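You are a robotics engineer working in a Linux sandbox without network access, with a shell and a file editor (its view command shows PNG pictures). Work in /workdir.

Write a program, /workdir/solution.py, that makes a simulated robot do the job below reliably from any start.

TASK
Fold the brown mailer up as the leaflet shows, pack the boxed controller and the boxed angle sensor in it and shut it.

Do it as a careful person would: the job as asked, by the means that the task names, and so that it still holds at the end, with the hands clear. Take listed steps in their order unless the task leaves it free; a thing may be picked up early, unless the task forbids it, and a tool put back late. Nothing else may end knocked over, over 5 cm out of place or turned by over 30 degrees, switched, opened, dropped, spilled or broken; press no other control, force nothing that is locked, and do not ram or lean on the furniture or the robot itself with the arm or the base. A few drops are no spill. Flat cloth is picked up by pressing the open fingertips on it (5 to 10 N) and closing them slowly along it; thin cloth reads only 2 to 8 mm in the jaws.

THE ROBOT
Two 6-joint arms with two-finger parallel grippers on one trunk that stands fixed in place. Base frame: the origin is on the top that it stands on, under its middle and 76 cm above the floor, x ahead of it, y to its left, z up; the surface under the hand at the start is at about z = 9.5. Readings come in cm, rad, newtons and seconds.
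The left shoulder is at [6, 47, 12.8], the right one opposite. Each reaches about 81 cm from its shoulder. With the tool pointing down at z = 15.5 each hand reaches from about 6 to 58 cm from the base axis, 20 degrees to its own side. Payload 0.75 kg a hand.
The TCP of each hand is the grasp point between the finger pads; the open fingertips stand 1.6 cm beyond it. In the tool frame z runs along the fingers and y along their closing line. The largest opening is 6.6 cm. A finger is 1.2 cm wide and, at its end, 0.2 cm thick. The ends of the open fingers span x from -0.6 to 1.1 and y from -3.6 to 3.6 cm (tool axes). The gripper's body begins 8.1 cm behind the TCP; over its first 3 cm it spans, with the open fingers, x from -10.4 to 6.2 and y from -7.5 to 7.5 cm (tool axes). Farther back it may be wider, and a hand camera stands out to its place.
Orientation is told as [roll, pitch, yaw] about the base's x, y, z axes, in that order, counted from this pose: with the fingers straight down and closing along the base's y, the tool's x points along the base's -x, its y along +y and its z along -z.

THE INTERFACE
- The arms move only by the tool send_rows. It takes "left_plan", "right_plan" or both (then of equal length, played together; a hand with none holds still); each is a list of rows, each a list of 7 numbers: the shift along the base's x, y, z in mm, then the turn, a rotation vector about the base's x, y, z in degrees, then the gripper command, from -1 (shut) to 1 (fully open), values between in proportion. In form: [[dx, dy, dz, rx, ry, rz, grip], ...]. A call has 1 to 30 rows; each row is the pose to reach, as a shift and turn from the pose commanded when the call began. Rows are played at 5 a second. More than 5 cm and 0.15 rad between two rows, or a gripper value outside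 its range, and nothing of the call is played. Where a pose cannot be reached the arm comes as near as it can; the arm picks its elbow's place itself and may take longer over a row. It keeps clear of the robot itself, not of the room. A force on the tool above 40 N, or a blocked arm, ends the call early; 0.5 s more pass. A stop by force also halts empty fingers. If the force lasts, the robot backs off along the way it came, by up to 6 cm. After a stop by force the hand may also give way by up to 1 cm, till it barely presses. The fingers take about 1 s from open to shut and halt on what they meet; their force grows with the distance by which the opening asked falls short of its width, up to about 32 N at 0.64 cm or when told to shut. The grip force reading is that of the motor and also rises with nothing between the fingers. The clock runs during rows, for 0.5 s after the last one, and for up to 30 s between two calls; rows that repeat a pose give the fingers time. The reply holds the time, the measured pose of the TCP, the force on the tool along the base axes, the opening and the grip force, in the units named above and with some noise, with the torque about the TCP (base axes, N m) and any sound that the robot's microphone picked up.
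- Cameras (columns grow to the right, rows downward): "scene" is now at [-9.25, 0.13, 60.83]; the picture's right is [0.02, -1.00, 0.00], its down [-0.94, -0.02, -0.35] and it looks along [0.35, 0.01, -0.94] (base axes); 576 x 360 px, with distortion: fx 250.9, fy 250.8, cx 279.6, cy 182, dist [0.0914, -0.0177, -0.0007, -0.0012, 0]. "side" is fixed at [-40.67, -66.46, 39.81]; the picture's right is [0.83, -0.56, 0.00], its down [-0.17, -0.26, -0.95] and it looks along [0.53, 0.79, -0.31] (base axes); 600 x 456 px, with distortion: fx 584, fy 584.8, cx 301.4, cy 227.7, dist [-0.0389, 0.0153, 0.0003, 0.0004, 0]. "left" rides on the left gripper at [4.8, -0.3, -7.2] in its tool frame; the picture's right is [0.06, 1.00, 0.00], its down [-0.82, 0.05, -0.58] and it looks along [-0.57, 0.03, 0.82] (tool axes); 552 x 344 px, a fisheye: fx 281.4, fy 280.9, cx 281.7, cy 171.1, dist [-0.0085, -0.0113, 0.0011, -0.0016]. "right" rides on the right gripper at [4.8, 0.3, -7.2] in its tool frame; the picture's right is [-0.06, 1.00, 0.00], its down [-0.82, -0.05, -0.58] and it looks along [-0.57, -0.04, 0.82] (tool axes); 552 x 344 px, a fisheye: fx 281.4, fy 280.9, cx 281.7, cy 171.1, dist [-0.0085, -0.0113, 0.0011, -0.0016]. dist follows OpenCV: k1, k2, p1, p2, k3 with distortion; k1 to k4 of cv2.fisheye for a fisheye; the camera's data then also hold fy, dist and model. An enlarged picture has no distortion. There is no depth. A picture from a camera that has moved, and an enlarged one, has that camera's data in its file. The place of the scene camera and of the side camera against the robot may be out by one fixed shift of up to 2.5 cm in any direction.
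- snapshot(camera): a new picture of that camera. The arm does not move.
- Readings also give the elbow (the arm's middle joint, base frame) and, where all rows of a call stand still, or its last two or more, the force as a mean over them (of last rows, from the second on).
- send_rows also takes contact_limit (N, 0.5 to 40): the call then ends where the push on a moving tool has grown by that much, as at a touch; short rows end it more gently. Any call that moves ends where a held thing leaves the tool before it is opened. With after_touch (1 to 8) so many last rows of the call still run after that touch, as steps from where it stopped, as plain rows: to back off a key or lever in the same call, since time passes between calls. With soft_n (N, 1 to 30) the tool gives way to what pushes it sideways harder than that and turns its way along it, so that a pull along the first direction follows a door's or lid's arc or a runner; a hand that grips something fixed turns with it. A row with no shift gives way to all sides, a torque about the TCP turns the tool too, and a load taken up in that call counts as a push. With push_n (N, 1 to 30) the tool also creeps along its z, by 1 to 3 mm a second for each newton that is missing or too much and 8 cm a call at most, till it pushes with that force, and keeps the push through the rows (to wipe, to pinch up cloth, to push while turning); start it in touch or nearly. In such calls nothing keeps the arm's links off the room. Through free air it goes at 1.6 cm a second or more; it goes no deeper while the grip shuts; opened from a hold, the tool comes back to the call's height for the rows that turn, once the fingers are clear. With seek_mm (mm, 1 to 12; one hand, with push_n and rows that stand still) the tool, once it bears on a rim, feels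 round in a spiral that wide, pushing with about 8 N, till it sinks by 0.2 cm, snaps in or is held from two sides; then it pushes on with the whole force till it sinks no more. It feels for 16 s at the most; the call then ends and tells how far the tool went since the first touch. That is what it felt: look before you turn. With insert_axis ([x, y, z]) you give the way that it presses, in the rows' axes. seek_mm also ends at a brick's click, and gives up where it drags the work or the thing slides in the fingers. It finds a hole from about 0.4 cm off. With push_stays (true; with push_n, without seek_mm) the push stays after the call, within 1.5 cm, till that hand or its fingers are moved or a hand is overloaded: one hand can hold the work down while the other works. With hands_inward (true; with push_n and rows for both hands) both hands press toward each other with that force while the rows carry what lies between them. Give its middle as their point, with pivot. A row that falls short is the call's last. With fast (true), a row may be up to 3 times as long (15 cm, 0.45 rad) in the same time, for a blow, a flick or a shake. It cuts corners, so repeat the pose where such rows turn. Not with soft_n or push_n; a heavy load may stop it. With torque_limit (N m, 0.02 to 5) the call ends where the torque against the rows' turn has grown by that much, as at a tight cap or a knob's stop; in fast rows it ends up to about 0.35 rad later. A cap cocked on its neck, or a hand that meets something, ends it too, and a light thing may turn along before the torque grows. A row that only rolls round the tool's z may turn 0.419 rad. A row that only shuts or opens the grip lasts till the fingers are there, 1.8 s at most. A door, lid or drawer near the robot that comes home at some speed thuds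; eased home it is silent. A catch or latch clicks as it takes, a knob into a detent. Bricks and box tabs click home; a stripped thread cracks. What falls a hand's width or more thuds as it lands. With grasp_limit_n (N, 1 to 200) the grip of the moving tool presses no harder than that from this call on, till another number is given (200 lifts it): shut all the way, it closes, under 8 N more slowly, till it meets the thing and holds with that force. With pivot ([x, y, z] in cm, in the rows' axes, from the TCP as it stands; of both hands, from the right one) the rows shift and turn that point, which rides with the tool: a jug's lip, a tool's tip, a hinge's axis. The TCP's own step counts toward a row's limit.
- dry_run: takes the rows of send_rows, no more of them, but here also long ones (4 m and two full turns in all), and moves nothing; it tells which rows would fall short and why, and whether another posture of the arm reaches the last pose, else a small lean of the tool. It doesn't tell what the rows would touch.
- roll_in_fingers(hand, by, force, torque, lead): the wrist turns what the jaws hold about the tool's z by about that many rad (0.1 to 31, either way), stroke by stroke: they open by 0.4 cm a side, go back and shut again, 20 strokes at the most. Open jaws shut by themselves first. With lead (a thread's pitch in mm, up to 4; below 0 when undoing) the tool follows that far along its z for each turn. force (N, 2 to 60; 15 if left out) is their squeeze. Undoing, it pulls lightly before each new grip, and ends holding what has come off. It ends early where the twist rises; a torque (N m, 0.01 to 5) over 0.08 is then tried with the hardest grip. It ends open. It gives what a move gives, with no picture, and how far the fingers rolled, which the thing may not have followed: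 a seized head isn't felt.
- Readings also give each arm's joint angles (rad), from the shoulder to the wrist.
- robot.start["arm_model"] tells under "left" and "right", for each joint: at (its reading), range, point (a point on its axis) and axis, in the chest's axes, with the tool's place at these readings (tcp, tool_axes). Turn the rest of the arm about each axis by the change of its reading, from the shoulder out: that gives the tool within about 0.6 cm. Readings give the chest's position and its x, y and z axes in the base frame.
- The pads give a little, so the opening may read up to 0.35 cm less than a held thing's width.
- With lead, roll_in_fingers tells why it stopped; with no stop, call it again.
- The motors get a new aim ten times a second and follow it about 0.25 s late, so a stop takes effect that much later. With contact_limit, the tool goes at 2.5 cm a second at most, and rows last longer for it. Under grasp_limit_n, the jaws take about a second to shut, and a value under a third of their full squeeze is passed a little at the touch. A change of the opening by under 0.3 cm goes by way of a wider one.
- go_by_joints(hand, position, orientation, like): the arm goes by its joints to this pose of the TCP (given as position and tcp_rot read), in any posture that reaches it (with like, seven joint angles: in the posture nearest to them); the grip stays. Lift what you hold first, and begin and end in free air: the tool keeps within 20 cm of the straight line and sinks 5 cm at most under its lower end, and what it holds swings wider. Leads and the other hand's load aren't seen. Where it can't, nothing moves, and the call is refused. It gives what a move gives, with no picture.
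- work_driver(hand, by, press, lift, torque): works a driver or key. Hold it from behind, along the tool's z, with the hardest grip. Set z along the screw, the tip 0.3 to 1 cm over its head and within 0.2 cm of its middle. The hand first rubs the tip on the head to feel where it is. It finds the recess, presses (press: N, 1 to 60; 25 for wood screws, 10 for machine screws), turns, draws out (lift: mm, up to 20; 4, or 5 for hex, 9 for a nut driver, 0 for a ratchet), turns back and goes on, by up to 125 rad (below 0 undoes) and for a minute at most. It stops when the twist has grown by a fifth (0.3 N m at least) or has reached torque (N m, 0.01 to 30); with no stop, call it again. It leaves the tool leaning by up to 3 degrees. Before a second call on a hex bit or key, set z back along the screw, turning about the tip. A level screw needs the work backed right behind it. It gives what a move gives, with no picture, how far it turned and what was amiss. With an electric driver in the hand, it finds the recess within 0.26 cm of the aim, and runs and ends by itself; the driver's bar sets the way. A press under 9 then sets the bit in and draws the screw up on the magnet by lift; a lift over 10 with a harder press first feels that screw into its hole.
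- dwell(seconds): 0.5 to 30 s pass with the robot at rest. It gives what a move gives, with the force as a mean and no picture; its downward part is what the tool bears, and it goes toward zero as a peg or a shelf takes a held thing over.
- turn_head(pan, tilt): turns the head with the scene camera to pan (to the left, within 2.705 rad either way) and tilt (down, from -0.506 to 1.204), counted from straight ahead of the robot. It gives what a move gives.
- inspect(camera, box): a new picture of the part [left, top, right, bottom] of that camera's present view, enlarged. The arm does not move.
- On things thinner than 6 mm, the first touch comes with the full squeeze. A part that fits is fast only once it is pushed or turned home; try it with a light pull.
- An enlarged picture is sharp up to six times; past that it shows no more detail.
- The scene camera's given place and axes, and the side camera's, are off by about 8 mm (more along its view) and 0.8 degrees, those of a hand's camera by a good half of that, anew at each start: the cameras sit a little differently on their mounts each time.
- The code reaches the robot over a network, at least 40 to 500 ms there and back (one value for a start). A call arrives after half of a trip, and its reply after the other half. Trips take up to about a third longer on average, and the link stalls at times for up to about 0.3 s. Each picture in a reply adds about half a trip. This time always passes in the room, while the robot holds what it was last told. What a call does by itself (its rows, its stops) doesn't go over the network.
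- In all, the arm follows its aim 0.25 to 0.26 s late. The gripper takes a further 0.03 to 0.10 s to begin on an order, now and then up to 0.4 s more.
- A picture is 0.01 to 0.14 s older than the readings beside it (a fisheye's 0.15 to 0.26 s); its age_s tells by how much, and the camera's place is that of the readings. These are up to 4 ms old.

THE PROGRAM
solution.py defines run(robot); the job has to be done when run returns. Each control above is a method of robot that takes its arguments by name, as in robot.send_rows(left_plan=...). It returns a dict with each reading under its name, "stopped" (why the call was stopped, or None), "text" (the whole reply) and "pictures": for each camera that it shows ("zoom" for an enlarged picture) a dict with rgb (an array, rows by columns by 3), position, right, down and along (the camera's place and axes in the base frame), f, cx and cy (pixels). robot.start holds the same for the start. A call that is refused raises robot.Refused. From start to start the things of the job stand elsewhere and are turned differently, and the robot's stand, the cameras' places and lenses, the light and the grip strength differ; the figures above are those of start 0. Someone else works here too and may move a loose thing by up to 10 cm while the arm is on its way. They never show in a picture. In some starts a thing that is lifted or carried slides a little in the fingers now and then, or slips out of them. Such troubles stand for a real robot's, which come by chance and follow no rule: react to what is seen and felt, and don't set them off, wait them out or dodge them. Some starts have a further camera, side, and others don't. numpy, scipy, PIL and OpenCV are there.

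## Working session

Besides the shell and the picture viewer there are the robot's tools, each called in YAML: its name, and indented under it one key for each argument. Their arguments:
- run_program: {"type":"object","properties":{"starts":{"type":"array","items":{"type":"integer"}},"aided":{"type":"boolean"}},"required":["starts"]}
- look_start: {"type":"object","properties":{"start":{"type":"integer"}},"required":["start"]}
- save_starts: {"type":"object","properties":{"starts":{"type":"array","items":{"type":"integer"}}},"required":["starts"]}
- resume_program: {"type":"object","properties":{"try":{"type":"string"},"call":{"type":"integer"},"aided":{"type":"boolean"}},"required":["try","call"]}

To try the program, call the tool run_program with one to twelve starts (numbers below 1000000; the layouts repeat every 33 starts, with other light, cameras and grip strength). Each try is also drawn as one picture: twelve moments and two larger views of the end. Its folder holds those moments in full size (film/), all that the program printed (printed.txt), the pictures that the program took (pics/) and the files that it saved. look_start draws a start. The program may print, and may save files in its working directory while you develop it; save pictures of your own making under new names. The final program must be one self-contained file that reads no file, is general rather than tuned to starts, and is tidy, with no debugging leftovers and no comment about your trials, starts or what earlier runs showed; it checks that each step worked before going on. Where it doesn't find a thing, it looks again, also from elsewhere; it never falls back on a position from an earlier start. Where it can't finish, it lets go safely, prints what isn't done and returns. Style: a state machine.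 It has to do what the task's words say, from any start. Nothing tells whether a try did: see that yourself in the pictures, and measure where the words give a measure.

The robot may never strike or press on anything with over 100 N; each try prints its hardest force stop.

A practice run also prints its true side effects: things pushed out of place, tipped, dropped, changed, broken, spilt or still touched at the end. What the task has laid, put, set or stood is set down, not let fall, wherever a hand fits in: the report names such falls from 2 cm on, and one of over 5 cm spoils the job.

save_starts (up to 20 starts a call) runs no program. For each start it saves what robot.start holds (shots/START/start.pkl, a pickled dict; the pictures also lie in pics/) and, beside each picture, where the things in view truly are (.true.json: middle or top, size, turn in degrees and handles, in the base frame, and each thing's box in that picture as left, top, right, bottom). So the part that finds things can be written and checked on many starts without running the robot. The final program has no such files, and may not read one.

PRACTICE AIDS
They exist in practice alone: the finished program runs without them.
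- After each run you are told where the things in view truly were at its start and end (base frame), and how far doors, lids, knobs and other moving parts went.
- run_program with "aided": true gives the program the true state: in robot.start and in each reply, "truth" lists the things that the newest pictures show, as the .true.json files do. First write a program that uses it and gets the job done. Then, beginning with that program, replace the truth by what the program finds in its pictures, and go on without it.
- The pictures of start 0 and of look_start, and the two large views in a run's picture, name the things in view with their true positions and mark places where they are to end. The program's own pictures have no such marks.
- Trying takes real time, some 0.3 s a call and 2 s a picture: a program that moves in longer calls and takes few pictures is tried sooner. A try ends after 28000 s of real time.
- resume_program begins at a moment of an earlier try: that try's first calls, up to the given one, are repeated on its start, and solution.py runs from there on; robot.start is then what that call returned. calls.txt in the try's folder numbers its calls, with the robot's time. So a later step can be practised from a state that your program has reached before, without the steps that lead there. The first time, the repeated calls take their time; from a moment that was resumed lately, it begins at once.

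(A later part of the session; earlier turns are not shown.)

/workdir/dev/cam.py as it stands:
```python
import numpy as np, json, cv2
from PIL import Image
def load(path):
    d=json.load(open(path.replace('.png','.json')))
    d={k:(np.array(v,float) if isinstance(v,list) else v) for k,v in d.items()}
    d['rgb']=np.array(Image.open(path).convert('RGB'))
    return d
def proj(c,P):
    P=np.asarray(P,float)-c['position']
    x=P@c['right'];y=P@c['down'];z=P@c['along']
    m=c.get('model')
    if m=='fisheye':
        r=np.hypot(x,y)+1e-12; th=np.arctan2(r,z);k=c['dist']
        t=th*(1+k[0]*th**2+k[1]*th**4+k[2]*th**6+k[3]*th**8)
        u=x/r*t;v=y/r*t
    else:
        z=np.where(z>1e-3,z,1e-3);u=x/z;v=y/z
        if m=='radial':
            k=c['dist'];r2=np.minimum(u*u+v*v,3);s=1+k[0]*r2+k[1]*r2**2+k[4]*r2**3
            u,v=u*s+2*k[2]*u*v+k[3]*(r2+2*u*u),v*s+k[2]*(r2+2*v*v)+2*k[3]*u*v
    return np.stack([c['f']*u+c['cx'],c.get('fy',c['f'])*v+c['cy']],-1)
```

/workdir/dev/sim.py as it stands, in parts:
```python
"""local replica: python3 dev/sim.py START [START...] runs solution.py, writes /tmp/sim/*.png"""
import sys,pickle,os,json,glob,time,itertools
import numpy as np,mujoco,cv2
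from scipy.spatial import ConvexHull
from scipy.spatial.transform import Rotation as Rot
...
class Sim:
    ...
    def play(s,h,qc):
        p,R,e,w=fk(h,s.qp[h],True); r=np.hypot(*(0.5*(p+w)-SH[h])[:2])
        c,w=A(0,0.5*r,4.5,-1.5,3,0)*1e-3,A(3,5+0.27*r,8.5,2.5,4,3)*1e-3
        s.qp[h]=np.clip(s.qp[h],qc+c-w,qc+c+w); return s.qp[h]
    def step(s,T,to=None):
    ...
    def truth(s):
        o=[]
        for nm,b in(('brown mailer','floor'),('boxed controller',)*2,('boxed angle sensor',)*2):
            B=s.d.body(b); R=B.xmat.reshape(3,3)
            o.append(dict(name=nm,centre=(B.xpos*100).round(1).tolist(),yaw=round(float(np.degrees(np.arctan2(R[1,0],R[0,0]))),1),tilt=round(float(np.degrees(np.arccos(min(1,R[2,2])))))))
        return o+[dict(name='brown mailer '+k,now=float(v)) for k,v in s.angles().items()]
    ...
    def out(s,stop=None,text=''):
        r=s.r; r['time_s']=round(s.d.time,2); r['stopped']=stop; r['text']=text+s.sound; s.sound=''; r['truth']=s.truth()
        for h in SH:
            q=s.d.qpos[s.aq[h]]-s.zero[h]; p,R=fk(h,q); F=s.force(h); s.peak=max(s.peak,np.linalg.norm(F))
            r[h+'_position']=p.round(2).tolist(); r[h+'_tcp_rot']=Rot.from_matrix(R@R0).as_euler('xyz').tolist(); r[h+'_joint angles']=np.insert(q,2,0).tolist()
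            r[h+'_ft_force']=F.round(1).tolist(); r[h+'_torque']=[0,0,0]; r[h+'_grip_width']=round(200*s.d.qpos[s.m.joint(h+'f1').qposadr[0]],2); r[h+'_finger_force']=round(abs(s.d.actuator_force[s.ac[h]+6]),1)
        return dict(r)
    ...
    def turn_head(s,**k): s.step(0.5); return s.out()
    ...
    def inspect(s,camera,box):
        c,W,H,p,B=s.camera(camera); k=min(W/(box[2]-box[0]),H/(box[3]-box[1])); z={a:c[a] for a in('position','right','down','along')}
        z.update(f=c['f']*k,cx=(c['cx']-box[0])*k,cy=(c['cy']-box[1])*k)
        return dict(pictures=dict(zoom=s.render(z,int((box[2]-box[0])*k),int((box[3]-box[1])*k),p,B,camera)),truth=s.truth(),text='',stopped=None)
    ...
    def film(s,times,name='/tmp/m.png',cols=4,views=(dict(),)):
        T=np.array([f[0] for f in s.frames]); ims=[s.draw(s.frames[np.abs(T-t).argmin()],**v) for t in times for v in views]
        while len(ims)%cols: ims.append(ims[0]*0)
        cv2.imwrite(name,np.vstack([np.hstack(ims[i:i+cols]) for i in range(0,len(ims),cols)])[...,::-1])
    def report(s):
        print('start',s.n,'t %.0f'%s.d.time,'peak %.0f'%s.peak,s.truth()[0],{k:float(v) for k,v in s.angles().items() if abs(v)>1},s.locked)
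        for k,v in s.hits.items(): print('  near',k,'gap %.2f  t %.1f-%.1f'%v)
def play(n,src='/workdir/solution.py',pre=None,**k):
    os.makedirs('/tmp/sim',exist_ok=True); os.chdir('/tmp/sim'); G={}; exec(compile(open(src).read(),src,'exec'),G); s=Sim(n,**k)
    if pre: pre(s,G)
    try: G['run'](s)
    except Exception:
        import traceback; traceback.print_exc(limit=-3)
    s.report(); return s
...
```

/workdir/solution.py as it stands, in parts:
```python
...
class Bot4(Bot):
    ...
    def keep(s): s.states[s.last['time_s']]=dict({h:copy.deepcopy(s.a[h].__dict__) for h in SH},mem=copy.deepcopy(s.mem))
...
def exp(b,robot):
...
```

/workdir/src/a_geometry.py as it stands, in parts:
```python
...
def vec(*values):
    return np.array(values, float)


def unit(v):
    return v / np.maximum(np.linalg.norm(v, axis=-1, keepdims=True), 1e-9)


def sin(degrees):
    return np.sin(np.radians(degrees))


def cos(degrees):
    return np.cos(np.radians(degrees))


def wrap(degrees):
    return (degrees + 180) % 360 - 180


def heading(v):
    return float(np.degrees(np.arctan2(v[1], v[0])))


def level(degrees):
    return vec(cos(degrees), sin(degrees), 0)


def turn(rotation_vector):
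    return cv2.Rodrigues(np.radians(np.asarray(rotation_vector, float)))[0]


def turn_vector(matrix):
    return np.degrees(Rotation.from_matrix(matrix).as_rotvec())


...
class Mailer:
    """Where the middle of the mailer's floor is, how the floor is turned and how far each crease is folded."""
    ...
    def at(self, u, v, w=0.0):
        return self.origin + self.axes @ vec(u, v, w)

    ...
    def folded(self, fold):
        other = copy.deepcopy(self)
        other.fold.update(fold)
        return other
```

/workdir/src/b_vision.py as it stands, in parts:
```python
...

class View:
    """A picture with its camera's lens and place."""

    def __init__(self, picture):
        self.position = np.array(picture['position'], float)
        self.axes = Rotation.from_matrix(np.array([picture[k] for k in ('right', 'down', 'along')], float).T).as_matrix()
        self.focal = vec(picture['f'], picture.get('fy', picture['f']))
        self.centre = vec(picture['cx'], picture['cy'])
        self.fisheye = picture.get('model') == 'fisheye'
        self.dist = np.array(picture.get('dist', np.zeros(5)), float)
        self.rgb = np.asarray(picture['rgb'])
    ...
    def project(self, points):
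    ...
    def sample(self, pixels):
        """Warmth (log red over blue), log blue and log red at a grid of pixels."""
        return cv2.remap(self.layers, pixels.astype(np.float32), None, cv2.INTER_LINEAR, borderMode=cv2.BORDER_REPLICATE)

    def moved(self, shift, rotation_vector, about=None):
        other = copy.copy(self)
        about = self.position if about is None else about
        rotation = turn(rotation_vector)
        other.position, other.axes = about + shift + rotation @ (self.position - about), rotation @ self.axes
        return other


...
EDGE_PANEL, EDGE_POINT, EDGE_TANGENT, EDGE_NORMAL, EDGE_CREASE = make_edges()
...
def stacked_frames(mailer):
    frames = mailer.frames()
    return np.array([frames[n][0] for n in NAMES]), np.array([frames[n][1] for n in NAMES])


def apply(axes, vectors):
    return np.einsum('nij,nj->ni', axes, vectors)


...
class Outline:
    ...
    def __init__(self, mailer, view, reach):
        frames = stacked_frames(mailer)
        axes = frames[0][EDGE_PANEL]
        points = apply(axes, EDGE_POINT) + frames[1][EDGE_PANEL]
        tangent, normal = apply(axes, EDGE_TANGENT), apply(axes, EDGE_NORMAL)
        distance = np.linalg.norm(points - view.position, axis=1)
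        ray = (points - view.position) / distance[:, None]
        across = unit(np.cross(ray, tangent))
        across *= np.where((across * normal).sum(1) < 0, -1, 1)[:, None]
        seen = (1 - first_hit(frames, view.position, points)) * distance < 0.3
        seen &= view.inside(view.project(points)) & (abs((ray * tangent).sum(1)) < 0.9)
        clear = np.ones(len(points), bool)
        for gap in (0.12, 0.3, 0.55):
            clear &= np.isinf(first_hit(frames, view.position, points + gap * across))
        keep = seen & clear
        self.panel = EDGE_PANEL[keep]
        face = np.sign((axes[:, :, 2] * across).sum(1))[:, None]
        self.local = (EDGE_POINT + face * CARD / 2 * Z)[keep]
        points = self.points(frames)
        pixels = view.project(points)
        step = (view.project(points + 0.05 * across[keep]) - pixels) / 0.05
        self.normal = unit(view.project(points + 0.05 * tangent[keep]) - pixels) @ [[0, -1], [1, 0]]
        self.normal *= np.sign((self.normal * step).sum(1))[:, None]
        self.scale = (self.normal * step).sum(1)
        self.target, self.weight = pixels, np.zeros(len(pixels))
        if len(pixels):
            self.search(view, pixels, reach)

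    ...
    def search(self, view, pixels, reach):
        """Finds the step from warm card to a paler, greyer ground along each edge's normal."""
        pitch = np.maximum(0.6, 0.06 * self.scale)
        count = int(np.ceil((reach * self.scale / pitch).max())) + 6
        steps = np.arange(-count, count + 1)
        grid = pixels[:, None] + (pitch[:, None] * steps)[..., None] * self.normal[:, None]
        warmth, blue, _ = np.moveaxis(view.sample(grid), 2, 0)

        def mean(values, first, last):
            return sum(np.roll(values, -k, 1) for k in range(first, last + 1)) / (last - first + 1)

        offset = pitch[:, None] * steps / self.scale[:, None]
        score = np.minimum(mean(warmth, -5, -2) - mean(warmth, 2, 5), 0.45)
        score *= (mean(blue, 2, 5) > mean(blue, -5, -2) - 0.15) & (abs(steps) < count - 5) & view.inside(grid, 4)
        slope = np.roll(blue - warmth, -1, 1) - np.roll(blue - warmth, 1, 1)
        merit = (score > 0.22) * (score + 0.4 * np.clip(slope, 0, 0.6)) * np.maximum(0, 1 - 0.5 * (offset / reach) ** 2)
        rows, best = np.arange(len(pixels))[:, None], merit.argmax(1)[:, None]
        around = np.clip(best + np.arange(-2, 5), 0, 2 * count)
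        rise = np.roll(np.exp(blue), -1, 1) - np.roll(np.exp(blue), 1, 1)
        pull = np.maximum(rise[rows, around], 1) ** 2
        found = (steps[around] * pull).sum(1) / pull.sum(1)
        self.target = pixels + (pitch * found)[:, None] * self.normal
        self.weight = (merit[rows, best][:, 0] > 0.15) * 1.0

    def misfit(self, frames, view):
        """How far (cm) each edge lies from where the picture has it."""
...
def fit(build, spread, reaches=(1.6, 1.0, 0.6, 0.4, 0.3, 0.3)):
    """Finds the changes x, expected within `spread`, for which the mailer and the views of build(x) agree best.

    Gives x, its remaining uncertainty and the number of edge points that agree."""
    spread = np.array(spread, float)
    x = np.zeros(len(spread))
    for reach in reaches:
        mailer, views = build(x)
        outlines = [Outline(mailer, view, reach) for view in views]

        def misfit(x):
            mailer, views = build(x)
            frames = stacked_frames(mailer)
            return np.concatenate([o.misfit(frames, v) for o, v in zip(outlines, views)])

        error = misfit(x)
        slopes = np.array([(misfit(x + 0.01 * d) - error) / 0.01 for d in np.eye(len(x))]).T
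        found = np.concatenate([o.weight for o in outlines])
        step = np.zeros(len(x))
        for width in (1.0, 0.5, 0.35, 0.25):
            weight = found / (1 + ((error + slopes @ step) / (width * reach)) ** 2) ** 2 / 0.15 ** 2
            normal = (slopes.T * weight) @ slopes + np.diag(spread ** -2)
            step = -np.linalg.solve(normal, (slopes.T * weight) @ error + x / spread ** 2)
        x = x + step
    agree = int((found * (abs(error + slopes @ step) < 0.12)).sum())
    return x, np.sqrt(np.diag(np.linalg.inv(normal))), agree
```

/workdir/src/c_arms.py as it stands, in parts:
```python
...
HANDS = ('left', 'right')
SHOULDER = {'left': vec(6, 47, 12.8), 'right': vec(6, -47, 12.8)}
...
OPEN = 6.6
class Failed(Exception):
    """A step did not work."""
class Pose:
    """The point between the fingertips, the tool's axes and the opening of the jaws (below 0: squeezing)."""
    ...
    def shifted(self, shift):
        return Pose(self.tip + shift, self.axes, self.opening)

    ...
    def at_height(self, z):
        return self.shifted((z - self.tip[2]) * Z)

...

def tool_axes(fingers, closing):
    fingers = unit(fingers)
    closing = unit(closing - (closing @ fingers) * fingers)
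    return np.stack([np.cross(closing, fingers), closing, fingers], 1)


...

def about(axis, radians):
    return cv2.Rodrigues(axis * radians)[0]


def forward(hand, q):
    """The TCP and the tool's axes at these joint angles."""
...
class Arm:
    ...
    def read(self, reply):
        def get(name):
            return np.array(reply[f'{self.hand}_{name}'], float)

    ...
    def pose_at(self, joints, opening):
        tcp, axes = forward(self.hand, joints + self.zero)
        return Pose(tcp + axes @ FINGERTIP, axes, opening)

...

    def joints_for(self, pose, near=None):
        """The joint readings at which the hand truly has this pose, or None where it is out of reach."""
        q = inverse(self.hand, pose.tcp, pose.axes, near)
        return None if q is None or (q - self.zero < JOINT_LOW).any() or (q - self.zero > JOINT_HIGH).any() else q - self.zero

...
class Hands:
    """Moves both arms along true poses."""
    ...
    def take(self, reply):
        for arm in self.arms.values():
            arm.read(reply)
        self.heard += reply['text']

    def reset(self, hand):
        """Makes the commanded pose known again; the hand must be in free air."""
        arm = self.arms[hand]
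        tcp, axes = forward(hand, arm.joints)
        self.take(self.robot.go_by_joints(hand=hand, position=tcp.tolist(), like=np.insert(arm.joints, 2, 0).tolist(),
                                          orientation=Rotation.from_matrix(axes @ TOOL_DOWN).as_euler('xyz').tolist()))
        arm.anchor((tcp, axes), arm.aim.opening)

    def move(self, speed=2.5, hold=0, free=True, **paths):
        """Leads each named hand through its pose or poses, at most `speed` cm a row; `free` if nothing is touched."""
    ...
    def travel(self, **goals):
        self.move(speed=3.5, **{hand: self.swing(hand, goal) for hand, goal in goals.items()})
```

View /tmp/m.png

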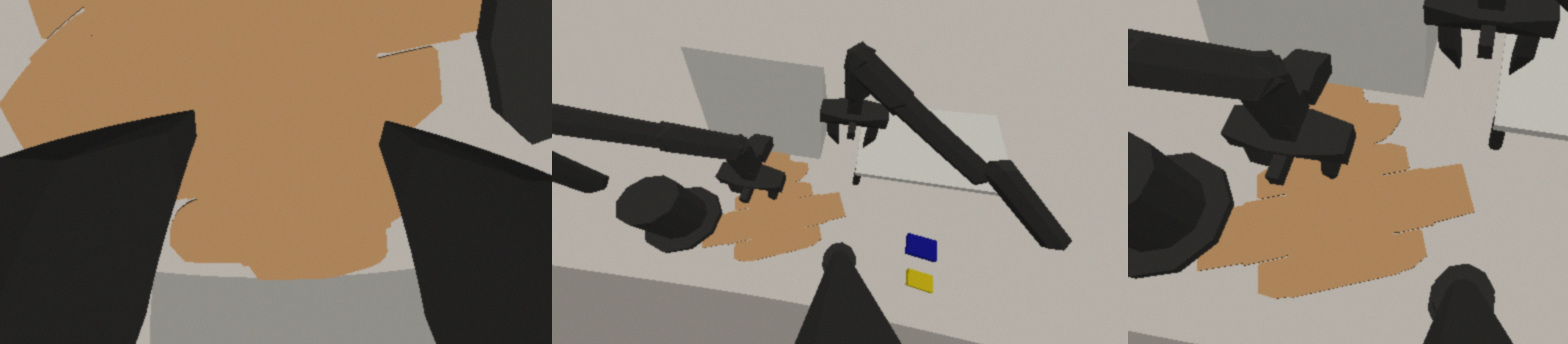

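```bash
cd /workdir/src
python3 - <<'EOF'
s=open('b_vision.py').read()
s=s.replace("""    Gives x, its remaining uncertainty and the number of edge points that agree.\"\"\"""","""    Gives x, its covariance, the number of edge points that agree and their share of those in plain view.\"\"\"""")
s=s.replace("""    return x, np.sqrt(np.diag(np.linalg.inv(normal))), agree""","""    return x, np.linalg.inv(normal), agree, agree / max(1, sum(o.plain.sum() for o in outlines))""")
s=s.replace("""        self.target, self.weight = pixels, np.zeros(len(pixels))
""","""        self.target, self.weight, self.plain = pixels, np.zeros(len(pixels)), np.zeros(len(pixels))
""")
s=s.replace("warmth, blue, _ = np.moveaxis(view.sample(grid), 2, 0)","warmth, blue, red = np.moveaxis(view.sample(grid), 2, 0)")
s=s.replace("""        self.weight = (merit[rows, best][:, 0] > 0.15) * 1.0
""","""        self.weight = (merit[rows, best][:, 0] > 0.15) * 1.0
        self.plain = np.maximum(self.weight, np.minimum(red[:, count - 5], red[:, count + 5]) > DARK)
""")
s=s.replace("""

class View:""","""
DARK = np.log(85)


class View:""",1)
s+='''
def search(mailer, view, shift, swing):
    """The mailer, moved by up to `shift` and turned by up to `swing` to where it covers most card in a whole view."""
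    warmth, _, red = np.moveaxis(view.layers, 2, 0)
    warmth = warmth - np.median(warmth[red > DARK])
    card = np.where((warmth > 0.25) & (warmth < 1.1), 1, np.where(red > DARK, -1, 0)).astype(np.float32)
    card = cv2.GaussianBlur(card, (0, 0), 1.5)
    frames, outline = stacked_frames(mailer), ~EDGE_CREASE & (np.arange(len(EDGE_CREASE)) % 4 == 0)
    points = (apply(frames[0][EDGE_PANEL], EDGE_POINT - 0.9 * EDGE_NORMAL) + frames[1][EDGE_PANEL])[outline]
    steps = np.arange(-shift, shift + 0.1, 1.0)
    shifts = np.array([(x, y, 0) for x in steps for y in steps])
    best = (-np.inf,)
    for angle in np.arange(-swing, swing + 0.1, 5):
        pixels = view.project((points - mailer.origin) @ turn(angle * Z).T + mailer.origin + shifts[:, None])
        scores = cv2.remap(card, pixels.astype(np.float32), None, cv2.INTER_LINEAR).mean(1)
        best = max(best, (scores.max() - 1e-4 * abs(angle), angle, scores.argmax()))
    found = Mailer(mailer.origin + shifts[best[2]], mailer.yaw + best[1])
    return found.folded(mailer.fold)


def finger_outline():
    """Points and directions along the silhouette of the open fingertips, in the tool's axes."""
    lines = (((1.45, 4.6, -1), (0.92, 3.45, 1.64)), ((0.92, 3.3, 1.64), (-0.08, 3.3, 1.65)), ((-0.08, 3.3, 1.65), (-0.54, 3.3, -1)))
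    rows = [(vec(1, s, 1) * (vec(*a) + t * (vec(*b) - a)), s * vec(1, s, 1) * unit(vec(*b) - a))
            for s in (1, -1) for a, b in lines for t in np.linspace(0.15, 0.85, 9)]
    return np.array([r[0] for r in rows]), np.array([r[1] for r in rows])


def mount_shift(view, tcp, axes):
    """How far (tool axes) a hand's camera sits from its given place, told from its own fingers; None if unclear."""
    local, tangent = finger_outline()
    shift = np.zeros(3)

    def pixels(shift):
        return view.project(tcp + (local - shift) @ axes.T)

    for reach in (36, 24, 12, 6, 4):
        here = pixels(shift)
        normal = unit(pixels(shift - 0.05 * tangent) - here) @ [[0, 1], [-1, 0]]
        normal *= np.sign(normal[12, 0] * (view.centre[0] - here[12, 0]))
        steps = np.arange(-reach - 4, reach + 5)
        red = view.sample(here[:, None] + steps[:, None] * normal[:, None])[..., 2]
        rise = sum(np.roll(red, -k, 1) - np.roll(red, k, 1) for k in (1, 2, 3)) / 3
        merit = np.minimum(rise, 0.8) * (np.roll(red, 3, 1) < DARK + 0.2) * (abs(steps) <= reach) * (1 - 0.4 * (steps / reach) ** 2)
        rows, around = np.arange(len(here))[:, None], np.clip(merit.argmax(1)[:, None] + np.arange(-3, 4), 0, len(steps) - 1)
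        pull = np.maximum((np.roll(np.exp(red), -1, 1) - np.roll(np.exp(red), 1, 1))[rows, around], 1) ** 2
        offset, clear = (steps[around] * pull).sum(1) / pull.sum(1), merit.max(1) > 0.3

        def misfit(shift):
            return np.r_[clear * (((pixels(shift) - here) * normal).sum(1) - offset), shift / 0.4]

        shift = least_squares(misfit, shift, loss='cauchy', f_scale=reach / 4).x
    return shift if (clear & (abs(misfit(shift)[:-3]) < 2)).mean() > 0.75 else None

'''
open('b_vision.py','w').write(s)
s=open('a_geometry.py').read()
s=s.replace("from scipy.spatial","from scipy.optimize import least_squares\nfrom scipy.spatial")
open('a_geometry.py','w').write(s)
s=open('c_arms.py').read()
a=s.index("def tool_axes"); b=s.index("def about(")
s=s[:a]+'''def tool_axes(fingers, bulk):
    """The fingers point one way, and the bulky side of the hand, toward which its camera looks, about another."""
    fingers = unit(fingers)
    back = unit((bulk @ fingers) * fingers - bulk)
    return np.stack([back, np.cross(fingers, back), fingers], 1)


def slant(toward, tilt):
    """The direction that points down, tilted toward a heading."""
    return sin(tilt) * level(toward) - cos(tilt) * Z


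'''+s[b:]
open('c_arms.py','w').write(s)
EOF
cat > d_eyes.py <<'EOF'
# ---------------------------------------------------------------- seeing and calibrating

JOINT_SPREAD = np.radians([1.6, 0.9, 0.9, 2.5, 2.0, 2.5])


class Eyes:
    """Takes pictures, corrects their cameras' places, and finds the mailer in them."""

    def __init__(self, robot, hands):
        self.robot, self.hands = robot, hands
        self.scene = None
        self.scene_fix = (np.zeros(3), np.zeros(3))
        self.mount = {hand: np.zeros(6) for hand in HANDS}

    def snapshot(self, camera):
        return View(self.robot.snapshot(camera=camera)['pictures'][camera])

    def wide(self):
        self.scene = self.snapshot('scene')
        return self.scene.moved(*self.scene_fix)

    def close(self, points):
        """An enlarged part of the scene camera's view that holds these points."""
        pixels = self.scene.moved(*self.scene_fix).project(points)
        low, high = np.maximum(pixels.min(0) - 14, 0), np.minimum(pixels.max(0) + 14, self.scene.size)
        box = [int(v) for v in (*low, *high)]
        return View(self.robot.inspect(camera='scene', box=box)['pictures']['zoom']).moved(*self.scene_fix)

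    def mounted(self, hand, view, joints, zero, mount):
        (tcp, axes), (true_tcp, true_axes) = forward(hand, joints), forward(hand, joints + zero)
        view = view.moved(axes @ mount[:3], axes @ mount[3:])
        return view.moved(true_tcp - tcp, turn_vector(true_axes @ axes.T), tcp)

    def from_hand(self, hand):
        arm = self.hands[hand]
        return self.mounted(hand, self.snapshot(hand), arm.joints, arm.zero, self.mount[hand])

    def place_camera(self, mailer, view, pivot, starts):
        """Where a camera must be to see the flat blank as it does: the view, its covariance, and the agreement."""
        results = []
        for start in starts:
            first = view.moved(np.zeros(3), start, pivot)
            x, covariance, agree, share = fit(lambda x: (mailer, [first.moved(x[:3], x[3:], pivot)]),
                                              [1.2] * 3 + [4] * 3, (3, 2.2, 1.5, 1, 0.6, 0.4, 0.3))
            results.append((first.moved(x[:3], x[3:], pivot), covariance, agree, share))
        return max(results, key=lambda result: result[2])

    def solve(self, mailer, scene, shots, shifts):
        """Finds each arm's joint zeros and each camera's true place from pictures of the blank lying still."""
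        given_scene, placed_scene = scene

        def unpack(x):
            return x[:3] * [1, 1, 0], x[2] * Z, {hand: x[3 + 12 * i:15 + 12 * i] for i, hand in enumerate(HANDS)}

        def difference(a, b, pivot):
            rotation = a.axes @ b.axes.T
            return np.r_[a.position + rotation @ (pivot - b.position) - pivot, turn_vector(rotation)]

        def misfit(x):
            shift, spin, arms = unpack(x)
            terms = [difference(placed_scene.moved(shift, spin, mailer.origin), given_scene, given_scene.position)
                     / [1.2, 1.2, 1.2, 0.8, 0.8, 0.8]]
            for hand, own in arms.items():
                known = len(shifts[hand]) > 0
                terms += [own[:6] / JOINT_SPREAD, own[9:] / 0.45,
                          (own[6:9] - np.median(shifts[hand], 0)) / 0.07 if known else own[6:9] / 0.4]
            for hand, joints, given, placed, pivot, weight in shots:
                expected = self.mounted(hand, given, joints, arms[hand][:6], arms[hand][6:])
                terms.append(weight @ difference(placed.moved(shift, spin, mailer.origin), expected, pivot))
                terms.append((forward(hand, joints + arms[hand][:6])[0] - forward(hand, joints)[0]) / 0.8)
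            return np.concatenate(terms)

        result = least_squares(misfit, np.zeros(27), loss='soft_l1', f_scale=2, x_scale='jac')
        shift, spin, arms = unpack(result.x)
        for hand, own in arms.items():
            self.hands[hand].calibrate(own[:6])
            self.mount[hand] = own[6:]
        fix = difference(placed_scene.moved(shift, spin, mailer.origin), given_scene, given_scene.position)
        self.scene_fix = (fix[:3], fix[3:])
        return Mailer(mailer.origin + shift, mailer.yaw + spin[2])

    def refine(self, mailer, views, loose, held):
        names = [name for name in mailer.fold if name in loose or 'top' not in name]

        def build(x):
            trial = copy.copy(mailer)
            trial.origin, trial.axes = mailer.origin + x[:3], turn(x[3:6]) @ mailer.axes
            trial.fold = {**mailer.fold, **{name: mailer.fold[name] + d for name, d in zip(names, x[6:])}}
            return trial, views

        spread = [1.5, 1.5, 0.4 if held else 0.02, *[3 if held else 0.1] * 2, 8] + [loose.get(name, 1.5) for name in names]
        x, covariance, agree, share = fit(build, spread, (2.2, 1.6, 1.0, 0.6, 0.4, 0.3))
        found = build(x)[0]
        return found, agree, share

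    def look(self, mailer, loose=None, hands=(), held=False):
        """The mailer as it now is, given how it was expected; `loose` tells by how much which folds may be off."""
        loose = loose or {}
        if not held:
            mailer = Mailer(mailer.origin, mailer.yaw).folded(mailer.fold)
        views = [self.from_hand(hand) for hand in hands]
        for attempt in range(2):
            frames = stacked_frames(mailer)
            close = self.close(apply(frames[0][EDGE_PANEL], EDGE_POINT) + frames[1][EDGE_PANEL])
            found, agree, share = self.refine(mailer, views + [close], loose, held)
            if share > 0.6 and agree > 40:
                return found
            mailer = search(mailer, self.wide(), 14, 50)
        raise Failed('the mailer is not to be made out in the pictures')

EOF
python3 - <<'EOF'
s=open('c_arms.py').read()
s=s.replace("""    def joints_for(self""","""    def calibrate(self, zero):
        self.zero = zero
        self.aim = self.pose_at(self.aim_joints, self.aim.opening)

    def joints_for(self""")
open('c_arms.py','w').write(s)
EOF
cat > e_job.py <<'EOF'
# ---------------------------------------------------------------- the job

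HIGH = 24.0
SHUT = -0.7
PARKED = {'left': Pose(vec(19, 31, HIGH), tool_axes(-Z, -Y), OPEN), 'right': Pose(vec(15, -10, HIGH), tool_axes(-Z, X), OPEN)}
SURVEY = {'left': ((0, 0, -90), (-10, 35, 180), (-20, 35, 60), (0, 0, 0)), 'right': ((90, 10, 90), (100, 35, 0), (80, 35, 170))}


class Job:
    """The states of the job. Each is a method that does one step, checks it and gives the name of the next state."""

    def __init__(self, robot):
        self.robot = robot
        self.hands = Hands(robot)
        self.eyes = Eyes(robot, self.hands)
        self.mailer = None
        self.edge = None

    def look(self, **how):
        self.mailer = self.eyes.look(self.mailer, **how)
        return self.mailer

    def rise(self, hand):
        aim = self.hands[hand].aim
        if aim.tip[2] < HIGH - 0.5:
            self.hands.move(speed=3.5, **{hand: aim.at_height(HIGH)})

    def park(self, *hands):
        for hand in hands:
            self.rise(hand)
        self.hands.travel(**{hand: PARKED[hand] for hand in hands})

    def wake(self):
        for hand in HANDS:
            self.hands.reset(hand)
        self.hands.move(**{hand: self.hands[hand].aim.at_height(max(27, self.hands[hand].aim.tip[2])) for hand in HANDS})
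        self.hands.travel(**PARKED)
        self.hands.take(self.robot.turn_head(pan=0.15, tilt=1.2))
        return 'survey'

    def survey(self):
        """Finds the flat blank, and uses it as the target by which to calibrate the cameras and the arms."""
        eyes = self.eyes
        eyes.scene_fix = (np.zeros(3), np.zeros(3))
        wide = eyes.wide()
        blank = search(Mailer((9, 19), -90), wide, 15, 180)
        close = eyes.close(np.array([blank.at(u, v) for u, v in ((22, 6), (22, -6), (-22, 6), (-22, -6), (0, 28), (0, -13))]))
        placed, _, agree, share = eyes.place_camera(blank, close, blank.origin, [np.zeros(3)])
        if share < 0.7 or agree < 150:
            raise Failed('the flat blank is not to be found')
        shots, shifts, middle = [], {hand: [] for hand in HANDS}, blank.at(0, 4) * [1, 1, 0]
        for hand in HANDS:
            for toward, tilt, bulk in SURVEY[hand]:
                self.hands.travel(**{hand: self.viewpoint(hand, middle, tool_axes(slant(toward, tilt), level(bulk)))})
                arm, given = self.hands[hand], eyes.snapshot(hand)
                shift = mount_shift(given, *forward(hand, arm.joints))
                shifts[hand] += [] if shift is None else [shift]
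                pose = arm.pose
                guess = eyes.mounted(hand, given, arm.joints, arm.zero, eyes.mount[hand])
                seen, covariance, agree, share = eyes.place_camera(blank, guess, pose.tip, [a * pose.axes[:, 2] for a in (0, -6, 6)])
                if share > 0.7 and agree > 70:
                    weight = np.linalg.cholesky(np.linalg.inv(covariance + np.diag([0.06] * 3 + [0.25] * 3) ** 2)).T
                    shots.append((hand, arm.joints, given, seen, pose.tip, weight))
            self.park(hand)
        if min(sum(shot[0] == hand for shot in shots) for hand in HANDS) < 2:
            raise Failed('the hands did not get a good view of the blank')
        self.mailer = before = eyes.solve(blank, (close, placed), shots, shifts)
        if np.linalg.norm(self.look().origin - before.origin) > 0.4:
            raise Failed('the blank was moved meanwhile')
        self.edge = table_edge(eyes.wide())
        return 'bring_to_edge'

    def viewpoint(self, hand, target, axes):
        """A pose within reach from which the hand's camera looks at the target, or as near to it as may be."""
        sight = axes @ unit(vec(-0.45, 0, 0.9))
        tip = target + 13 * sight / sight[2]
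        tip[:2] = np.clip(tip[:2], (-8, 14), (22, 28)) if hand == 'left' else np.clip(tip[:2], (12, -5), (17, 14))
        pose = Pose(tip, axes, OPEN)
        while np.linalg.norm(pose.back(21.6).tip - SHOULDER[hand]) > 57:
            pose = pose.shifted(-Y)
        return pose

EOF
cat >> b_vision.py <<'EOF'

def table_edge(view):
    """The x of the table's near edge: the line along y at which the picture steps most to a brighter grey."""
    x, y = np.meshgrid(np.arange(-20, -2, 0.1), np.r_[-34:-8:0.5, 8:34:0.5])
    warmth, _, red = np.moveaxis(view.sample(view.project(np.stack([x, y, 0 * x], -1))), 2, 0)
    rise = abs(red[:, 8:] - red[:, :-8]) * (abs(warmth[:, 8:] - warmth[:, :-8]) < 0.15)
    return float(x[0, 4 + np.median(rise, 0).argmax()])

EOF
cat > z_run.py <<'EOF'

def run(robot):
    job, state = Job(robot), 'wake'
    while state != 'done':
        state = getattr(job, state)()
EOF
cat > ../dev/devtail.py <<'EOF'


# ======== development harness (not part of the final program)
import pickle, glob, os, time, traceback
np.set_printoptions(precision=2, suppress=True, linewidth=170)
class Tap:
    def __init__(s, r): s.r = r; s.start = r.start; s.Refused = r.Refused; s.t = r.start['time_s']; s.truth = {}; s.n = 0; s.f = open('log.txt', 'w'); s.note(r.start)
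    def note(s, rep):
        s.t = rep.get('time_s', s.t)
        if rep.get('truth') and rep.get('pictures'): s.truth.update({t['name']: dict(t, t=s.n) for t in rep['truth'] if 'boxed' in t['name'] or 'mailer' in t['name']})
        ex = [l for l in rep.get('text', '').split('\n') if l and not l.startswith(('left_', 'right_', 'time_s', 'chest', 'head', 'left joints', 'right joints', 'stops so'))]
        if ex and 'left_position' in rep: s.say('TEXT', ex)
    def say(s, *a): print('%.0f #%d' % (s.t, s.n), *a, file=s.f, flush=True)
    def __getattr__(s, k):
        def f(**a):
            s.n += 1; rep = getattr(s.r, k)(**a); s.note(rep); return rep
        return f
def short(n): return ''.join(w[0] for w in n.split()).upper() + ('i' if 'wing' in n else '')
def compare(tap, m, tag, since=0):
    T = {k: v for k, v in tap.truth.items() if v['t'] > since}; t = T.get('brown mailer')
    o = 'at %s yaw %.1f' % (m.origin, m.yaw) + (' err %s %.1f tilt %s' % (m.origin - t['centre'], wrap(m.yaw - t['yaw']), t['tilt']) if t else '')
    for n, a in m.fold.items():
        b = T.get('brown mailer ' + n, {}).get('now')
        if abs(a) > 4 or (b is not None and abs(b) > 4): o += ' %s %.0f' % (short(n), a) + ('' if b is None else '/%.0f' % b)
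    tap.say(tag, o)
def run(robot):
    tap = Tap(robot); job, state = Job(tap), 'wake'; S = {}; t0 = time.time(); G = globals(); os.makedirs('looks', exist_ok=True)
    def pack(): return copy.deepcopy((state, tap.n, {k: v for k, v in job.__dict__.items() if k not in ('robot', 'hands', 'eyes')}, job.hands.arms, {k: v for k, v in job.eyes.__dict__.items() if k not in ('robot', 'hands')}))
    class P(pickle.Pickler):
        def reducer_override(s, o): return (dict, ([('__c', type(o).__name__), ('d', {k: v for k, v in o.__dict__.items() if k != 'layers'})],)) if type(o).__name__ in ('Mailer', 'Arm', 'Pose', 'View') else NotImplemented
    def thaw(o):
        if isinstance(o, dict) and '__c' in o: x = object.__new__(G[o['__c']]); x.__dict__.update(thaw(o['d'])); return x
        return {k: thaw(v) for k, v in o.items()} if isinstance(o, dict) else type(o)(thaw(v) for v in o) if isinstance(o, (list, tuple)) else o
    if tap.t > 0.2:
        S = pickle.load(open(RESUME(robot) if callable(RESUME) else '/workdir/runs/%s/state.pkl' % RESUME, 'rb')); k = max(k for k in S if k <= tap.t + 0.3); S = {a: thaw(b) for a, b in S.items() if a <= k}
        state, tap.n, a, arms, e = copy.deepcopy(S[k]); job.__dict__.update(a); job.hands.arms.update(arms); job.eyes.__dict__.update(e); state = STATE or state
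        tap.say('resumed', k, state)
    G['SAY'] = tap.say
    def show(tag, *hs):
        for h in hs or HANDS:
            a = job.hands[h]; tap.say(' ', tag, h[0], 'tip', a.pose.tip, 'err', a.pose.tip - a.aim.tip, 'rot', turn_vector(a.pose.axes @ a.aim.axes.T), 'F', a.force, 'w', a.width)
    G['SHOW'] = show
    refine = job.eyes.refine
    def refined(m, views, *a, **k):
        r = refine(m, views, *a, **k); compare(tap, r[0], '  look %d %.2f' % r[1:3], tap.n - len(views) - 1)
        P(open('looks/%03d.pkl' % tap.n, 'wb')).dump(dict(prior=m, views=views, args=a, found=r[0], truth={k: v for k, v in tap.truth.items() if v['t'] >= tap.n - len(views)})); return r
    job.eyes.refine = refined
    try:
        while state != 'done' and (state != STOP):
            S[tap.t] = pack(); tap.say('STATE', state)
            if hasattr(robot, 'keep'): robot.keep(tap.t, state)
            state = job.step(state) if hasattr(job, 'step') else getattr(job, state)()
        S[tap.t] = pack(); tap.say('END', state, 'cpu %.0f' % (time.time() - t0))
        if hasattr(robot, 'keep'): robot.keep(tap.t, state)
    except Exception:
        tap.say(traceback.format_exc(limit=-4)); print(traceback.format_exc(limit=-2))
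    finally:
        P(open('state.pkl', 'wb')).dump(S); tap.f.close()
EOF
cat > ../dev/build.py <<'EOF'
"""build.py [final] [STOP=state] [RESUME=run] [STATE=state] [OUT=path] [X=extra file]"""
import sys,glob
def build(final=False,STOP=None,RESUME=None,STATE=None,OUT='/workdir/solution.py',X=None):
    s='\n'.join(open(f).read() for f in sorted(glob.glob('/workdir/src/*.py')))
    if final: s=''.join(l for l in s.splitlines(True) if not l.strip().startswith(('SAY(','SHOW(')))
    else: s+=open('/workdir/dev/devtail.py').read()+'STOP=%r; RESUME=%r; STATE=%r\n'%(STOP,RESUME,STATE)+(open(X).read() if X else '')
    open(OUT,'w').write(s)
if __name__=='__main__': build('final' in sys.argv,**dict(a.split('=') for a in sys.argv[1:] if '=' in a))
EOF
cd ..; python3 - <<'EOF'
s=open('dev/sim.py').read()
a=s.index("def play(n,")
s=s[:a]+'''def play(n,stop=None,resume=None,state=None,X=None,pre=None,**k):
    """resume: name of a state reached in the last replica run of this start (its last occurrence, or name:index)"""
    from build import build
    D='/tmp/sim/%d'%n; os.makedirs(D,exist_ok=True); os.chdir(D); build(STOP=stop,STATE=state,OUT=D+'/s.py',X=X); G={}; exec(compile(open(D+'/s.py').read(),D+'/s.py','exec'),G); s=Sim(n,**k); s.kept=[]
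    if resume:
        K=pickle.load(open('kept.pkl','rb')); nm,_,j=resume.partition(':'); i=[i for i,x in enumerate(K) if x[1]==nm][int(j or -1)]; s.kept=K[:i]; s.restore(K[i][2]); G['RESUME']=lambda r:D+'/state.pkl'
    if pre: pre(s,G)
    s.t0=s.d.time; G['run'](s); pickle.dump(s.kept,open('kept.pkl','wb')); s.report(); return s
def _keep(s,t,name):
    m,d=s.m,s.d; s.kept.append((t,name,copy.deepcopy((d.time,d.qpos,d.qvel,d.ctrl,m.qpos_spring,m.jnt_stiffness,m.jnt_range,s.cmd,s.g,s.qc,s.qp,s.lim,s.locked))))
def _restore(s,k):
    m,d=s.m,s.d; d.time,d.qpos[:],d.qvel[:],d.ctrl[:],m.qpos_spring[:],m.jnt_stiffness[:],m.jnt_range[:],s.cmd,s.g,s.qc,s.qp,s.lim,s.locked=copy.deepcopy(k); mujoco.mj_forward(m,d); s.start=dict(s.out(),pictures=s.start['pictures'])
Sim.keep=_keep; Sim.restore=_restore
if __name__=='__main__':
    kw=dict(a.split('=') for a in sys.argv[1:] if '=' in a); view={k:eval(kw.pop(k)) for k in('az','el','at','scale') if k in kw}; T=kw.pop('t',None)
    for k in('seed','err'):
        if k in kw: kw[k]=eval(kw[k])
    for n in [a for a in sys.argv[1:] if '=' not in a]:
        t=time.time(); s=play(int(n),**kw); print(open('log.txt').read()); s.film(np.linspace(*(eval(T) if T else (s.t0,s.d.time)),13)[1:],views=(view,)); pickle.dump((s.frames),open('frames.pkl','wb')); print('%.0f s'%(time.time()-t))
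'''
s=s.replace("import sys,pickle,os,json,glob,time,itertools","import sys,pickle,os,json,glob,time,itertools,copy")
open('dev/sim.py','w').write(s)
EOF
cat > /tmp/x.py <<'EOF'
_s=Job.survey
def sv(s):
    r=_s(s); SAY('edge',s.edge,'scene',s.eyes.scene_fix)
    for h in HANDS:
        SAY(h,np.degrees(s.hands[h].zero),s.eyes.mount[h])
        if hasattr(s.robot.r,'zero'): SAY(' true',np.degrees(s.robot.r.zero[h]),s.robot.r.mount[h][0])
    return r
Job.survey=sv
_p=Eyes.place_camera
def pc(s,*a):
    r=_p(s,*a); SAY('   place',r[2],'%.2f'%r[3],np.sqrt(np.diag(r[1]))); return r
Eyes.place_camera=pc
EOF
python3 dev/sim.py 18 stop=bring_to_edge X=/tmp/x.py
```

```text
Traceback (most recent call last):
  File "/tmp/sim/18/s.py", line 589, in move
    trial.lead(pose)
    ~~~~~~~~~~^^^^^^
  File "/tmp/sim/18/s.py", line 542, in lead
    raise Failed(f'the {self.hand} hand cannot reach {np.round(pose.tip, 1)}')
Failed: the right hand cannot reach [28.6  1.4 20.3]
Traceback (most recent call last):
  File "/workdir/dev/sim.py", line 237, in <module>
    t=time.time(); s=play(int(n),**kw); print(open('log.txt').read()); s.film(np.linspace(*(eval(T) if T else (s.t0,s.d.time)),13)[1:],views=(view,)); pickle.dump((s.frames),open('frames.pkl','wb')); print('%.0f s'%(time.time()-t))
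                     ~~~~^^^^^^^^^^^^^
  File "/workdir/dev/sim.py", line 226, in play
    s.t0=s.d.time; G['run'](s); pickle.dump(s.kept,open('kept.pkl','wb')); s.report(); return s
                   ~~~~~~~~^^^
  File "/tmp/sim/18/s.py", line 884, in run
    P(open('state.pkl', 'wb')).dump(S); tap.f.close()
    ~~~~~~~~~~~~~~~~~~~~~~~~~~~~~~~^^^
AttributeError: Can't get local object 'run.<locals>.refined'
```

```bash
cd /workdir; python3 - <<'EOF'
s=open('src/e_job.py').read()
s=s.replace("""        self.hands.move(**{hand: self.hands[hand].aim.at_height(max(27, self.hands[hand].aim.tip[2])) for hand in HANDS})
""","""        self.hands.move(speed=3.5, **{hand: self.hands[hand].aim.shifted(-7 * X + Z) for hand in HANDS})
""").replace("Pose(vec(15, -10, HIGH)","Pose(vec(14, -10, 22)")
s=s.replace("""        aim = self.hands[hand].aim
        if aim.tip[2] < HIGH - 0.5:
            self.hands.move(speed=3.5, **{hand: aim.at_height(HIGH)})
""","""        self.hands.move(speed=3.5, **{hand: self.above(hand, self.hands[hand].aim)})

    def above(self, hand, pose):
        \"\"\"The pose lifted clear of the mailer, and drawn toward the shoulder if it would else be out of reach.\"\"\"
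        pose = pose.at_height(max(pose.tip[2], HIGH if hand == 'left' else 14))
        while np.linalg.norm(pose.back(21.6).tip - SHOULDER[hand]) > 58.5:
            pose = pose.shifted(0.5 * SIDES[hand] * -Y)
        return pose
""")
open('src/e_job.py','w').write(s)
s=open('dev/devtail.py').read()
s=s.replace("{k: v for k, v in job.eyes.__dict__.items() if k not in ('robot', 'hands')}","{k: v for k, v in job.eyes.__dict__.items() if k not in ('robot', 'hands') and not callable(v)}")
open('dev/devtail.py','w').write(s)
EOF
python3 dev/sim.py 18 stop=bring_to_edge X=/tmp/x.py
```

```text
start 18 t 60 peak 0 {'name': 'brown mailer', 'centre': [10.4, 21.0, 0.1], 'yaw': -68.0, 'tilt': 0} {} set()
0 #0 STATE wake
7 #5 STATE survey
7 #7    place 390 0.94 [0.02 0.02 0.07 0.2  0.16 0.08]
9 #9    place 251 0.99 [0.07 0.04 0.04 0.11 0.16 0.09]
13 #11    place 215 0.99 [0.07 0.05 0.03 0.13 0.21 0.07]
18 #13    place 208 0.96 [0.06 0.13 0.08 0.17 0.17 0.19]
30 #16    place 212 0.90 [0.04 0.09 0.04 0.2  0.12 0.11]
40 #20    place 251 0.99 [0.05 0.04 0.05 0.11 0.13 0.07]
44 #22    place 212 0.88 [0.04 0.05 0.06 0.16 0.14 0.08]
52 #25    place 216 1.00 [0.04 0.07 0.06 0.17 0.11 0.08]
60 #29   look 386 0.93 at [10.43 21.01  0.1 ] yaw -68.1 err [0.03 0.01 0.  ] -0.1 tilt 0
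60 #30 edge -10.599999999999866 scene (array([ 0.48, -0.17,  0.88]), array([-0.45, -0.29, -0.08]))
60 #30 left [-0.22  0.14 -0.07 -0.01  0.79  0.2 ] [-0.2  -0.29  0.2  -0.76 -0.28  0.16]
60 #30  true [-0.14  0.2  -0.18 -0.01  0.87  0.04] [-0.15 -0.4   0.24]
60 #30 right [ 0.22  0.61 -0.32  0.38 -0.07  0.6 ] [-0.12  0.16  0.5  -0.01  1.08  0.  ]
60 #30  true [ 0.23  0.44 -0.13  0.41 -0.13 -0.03] [-0.13  0.2   0.56]
60 #30 END bring_to_edge cpu 28

29 s
```

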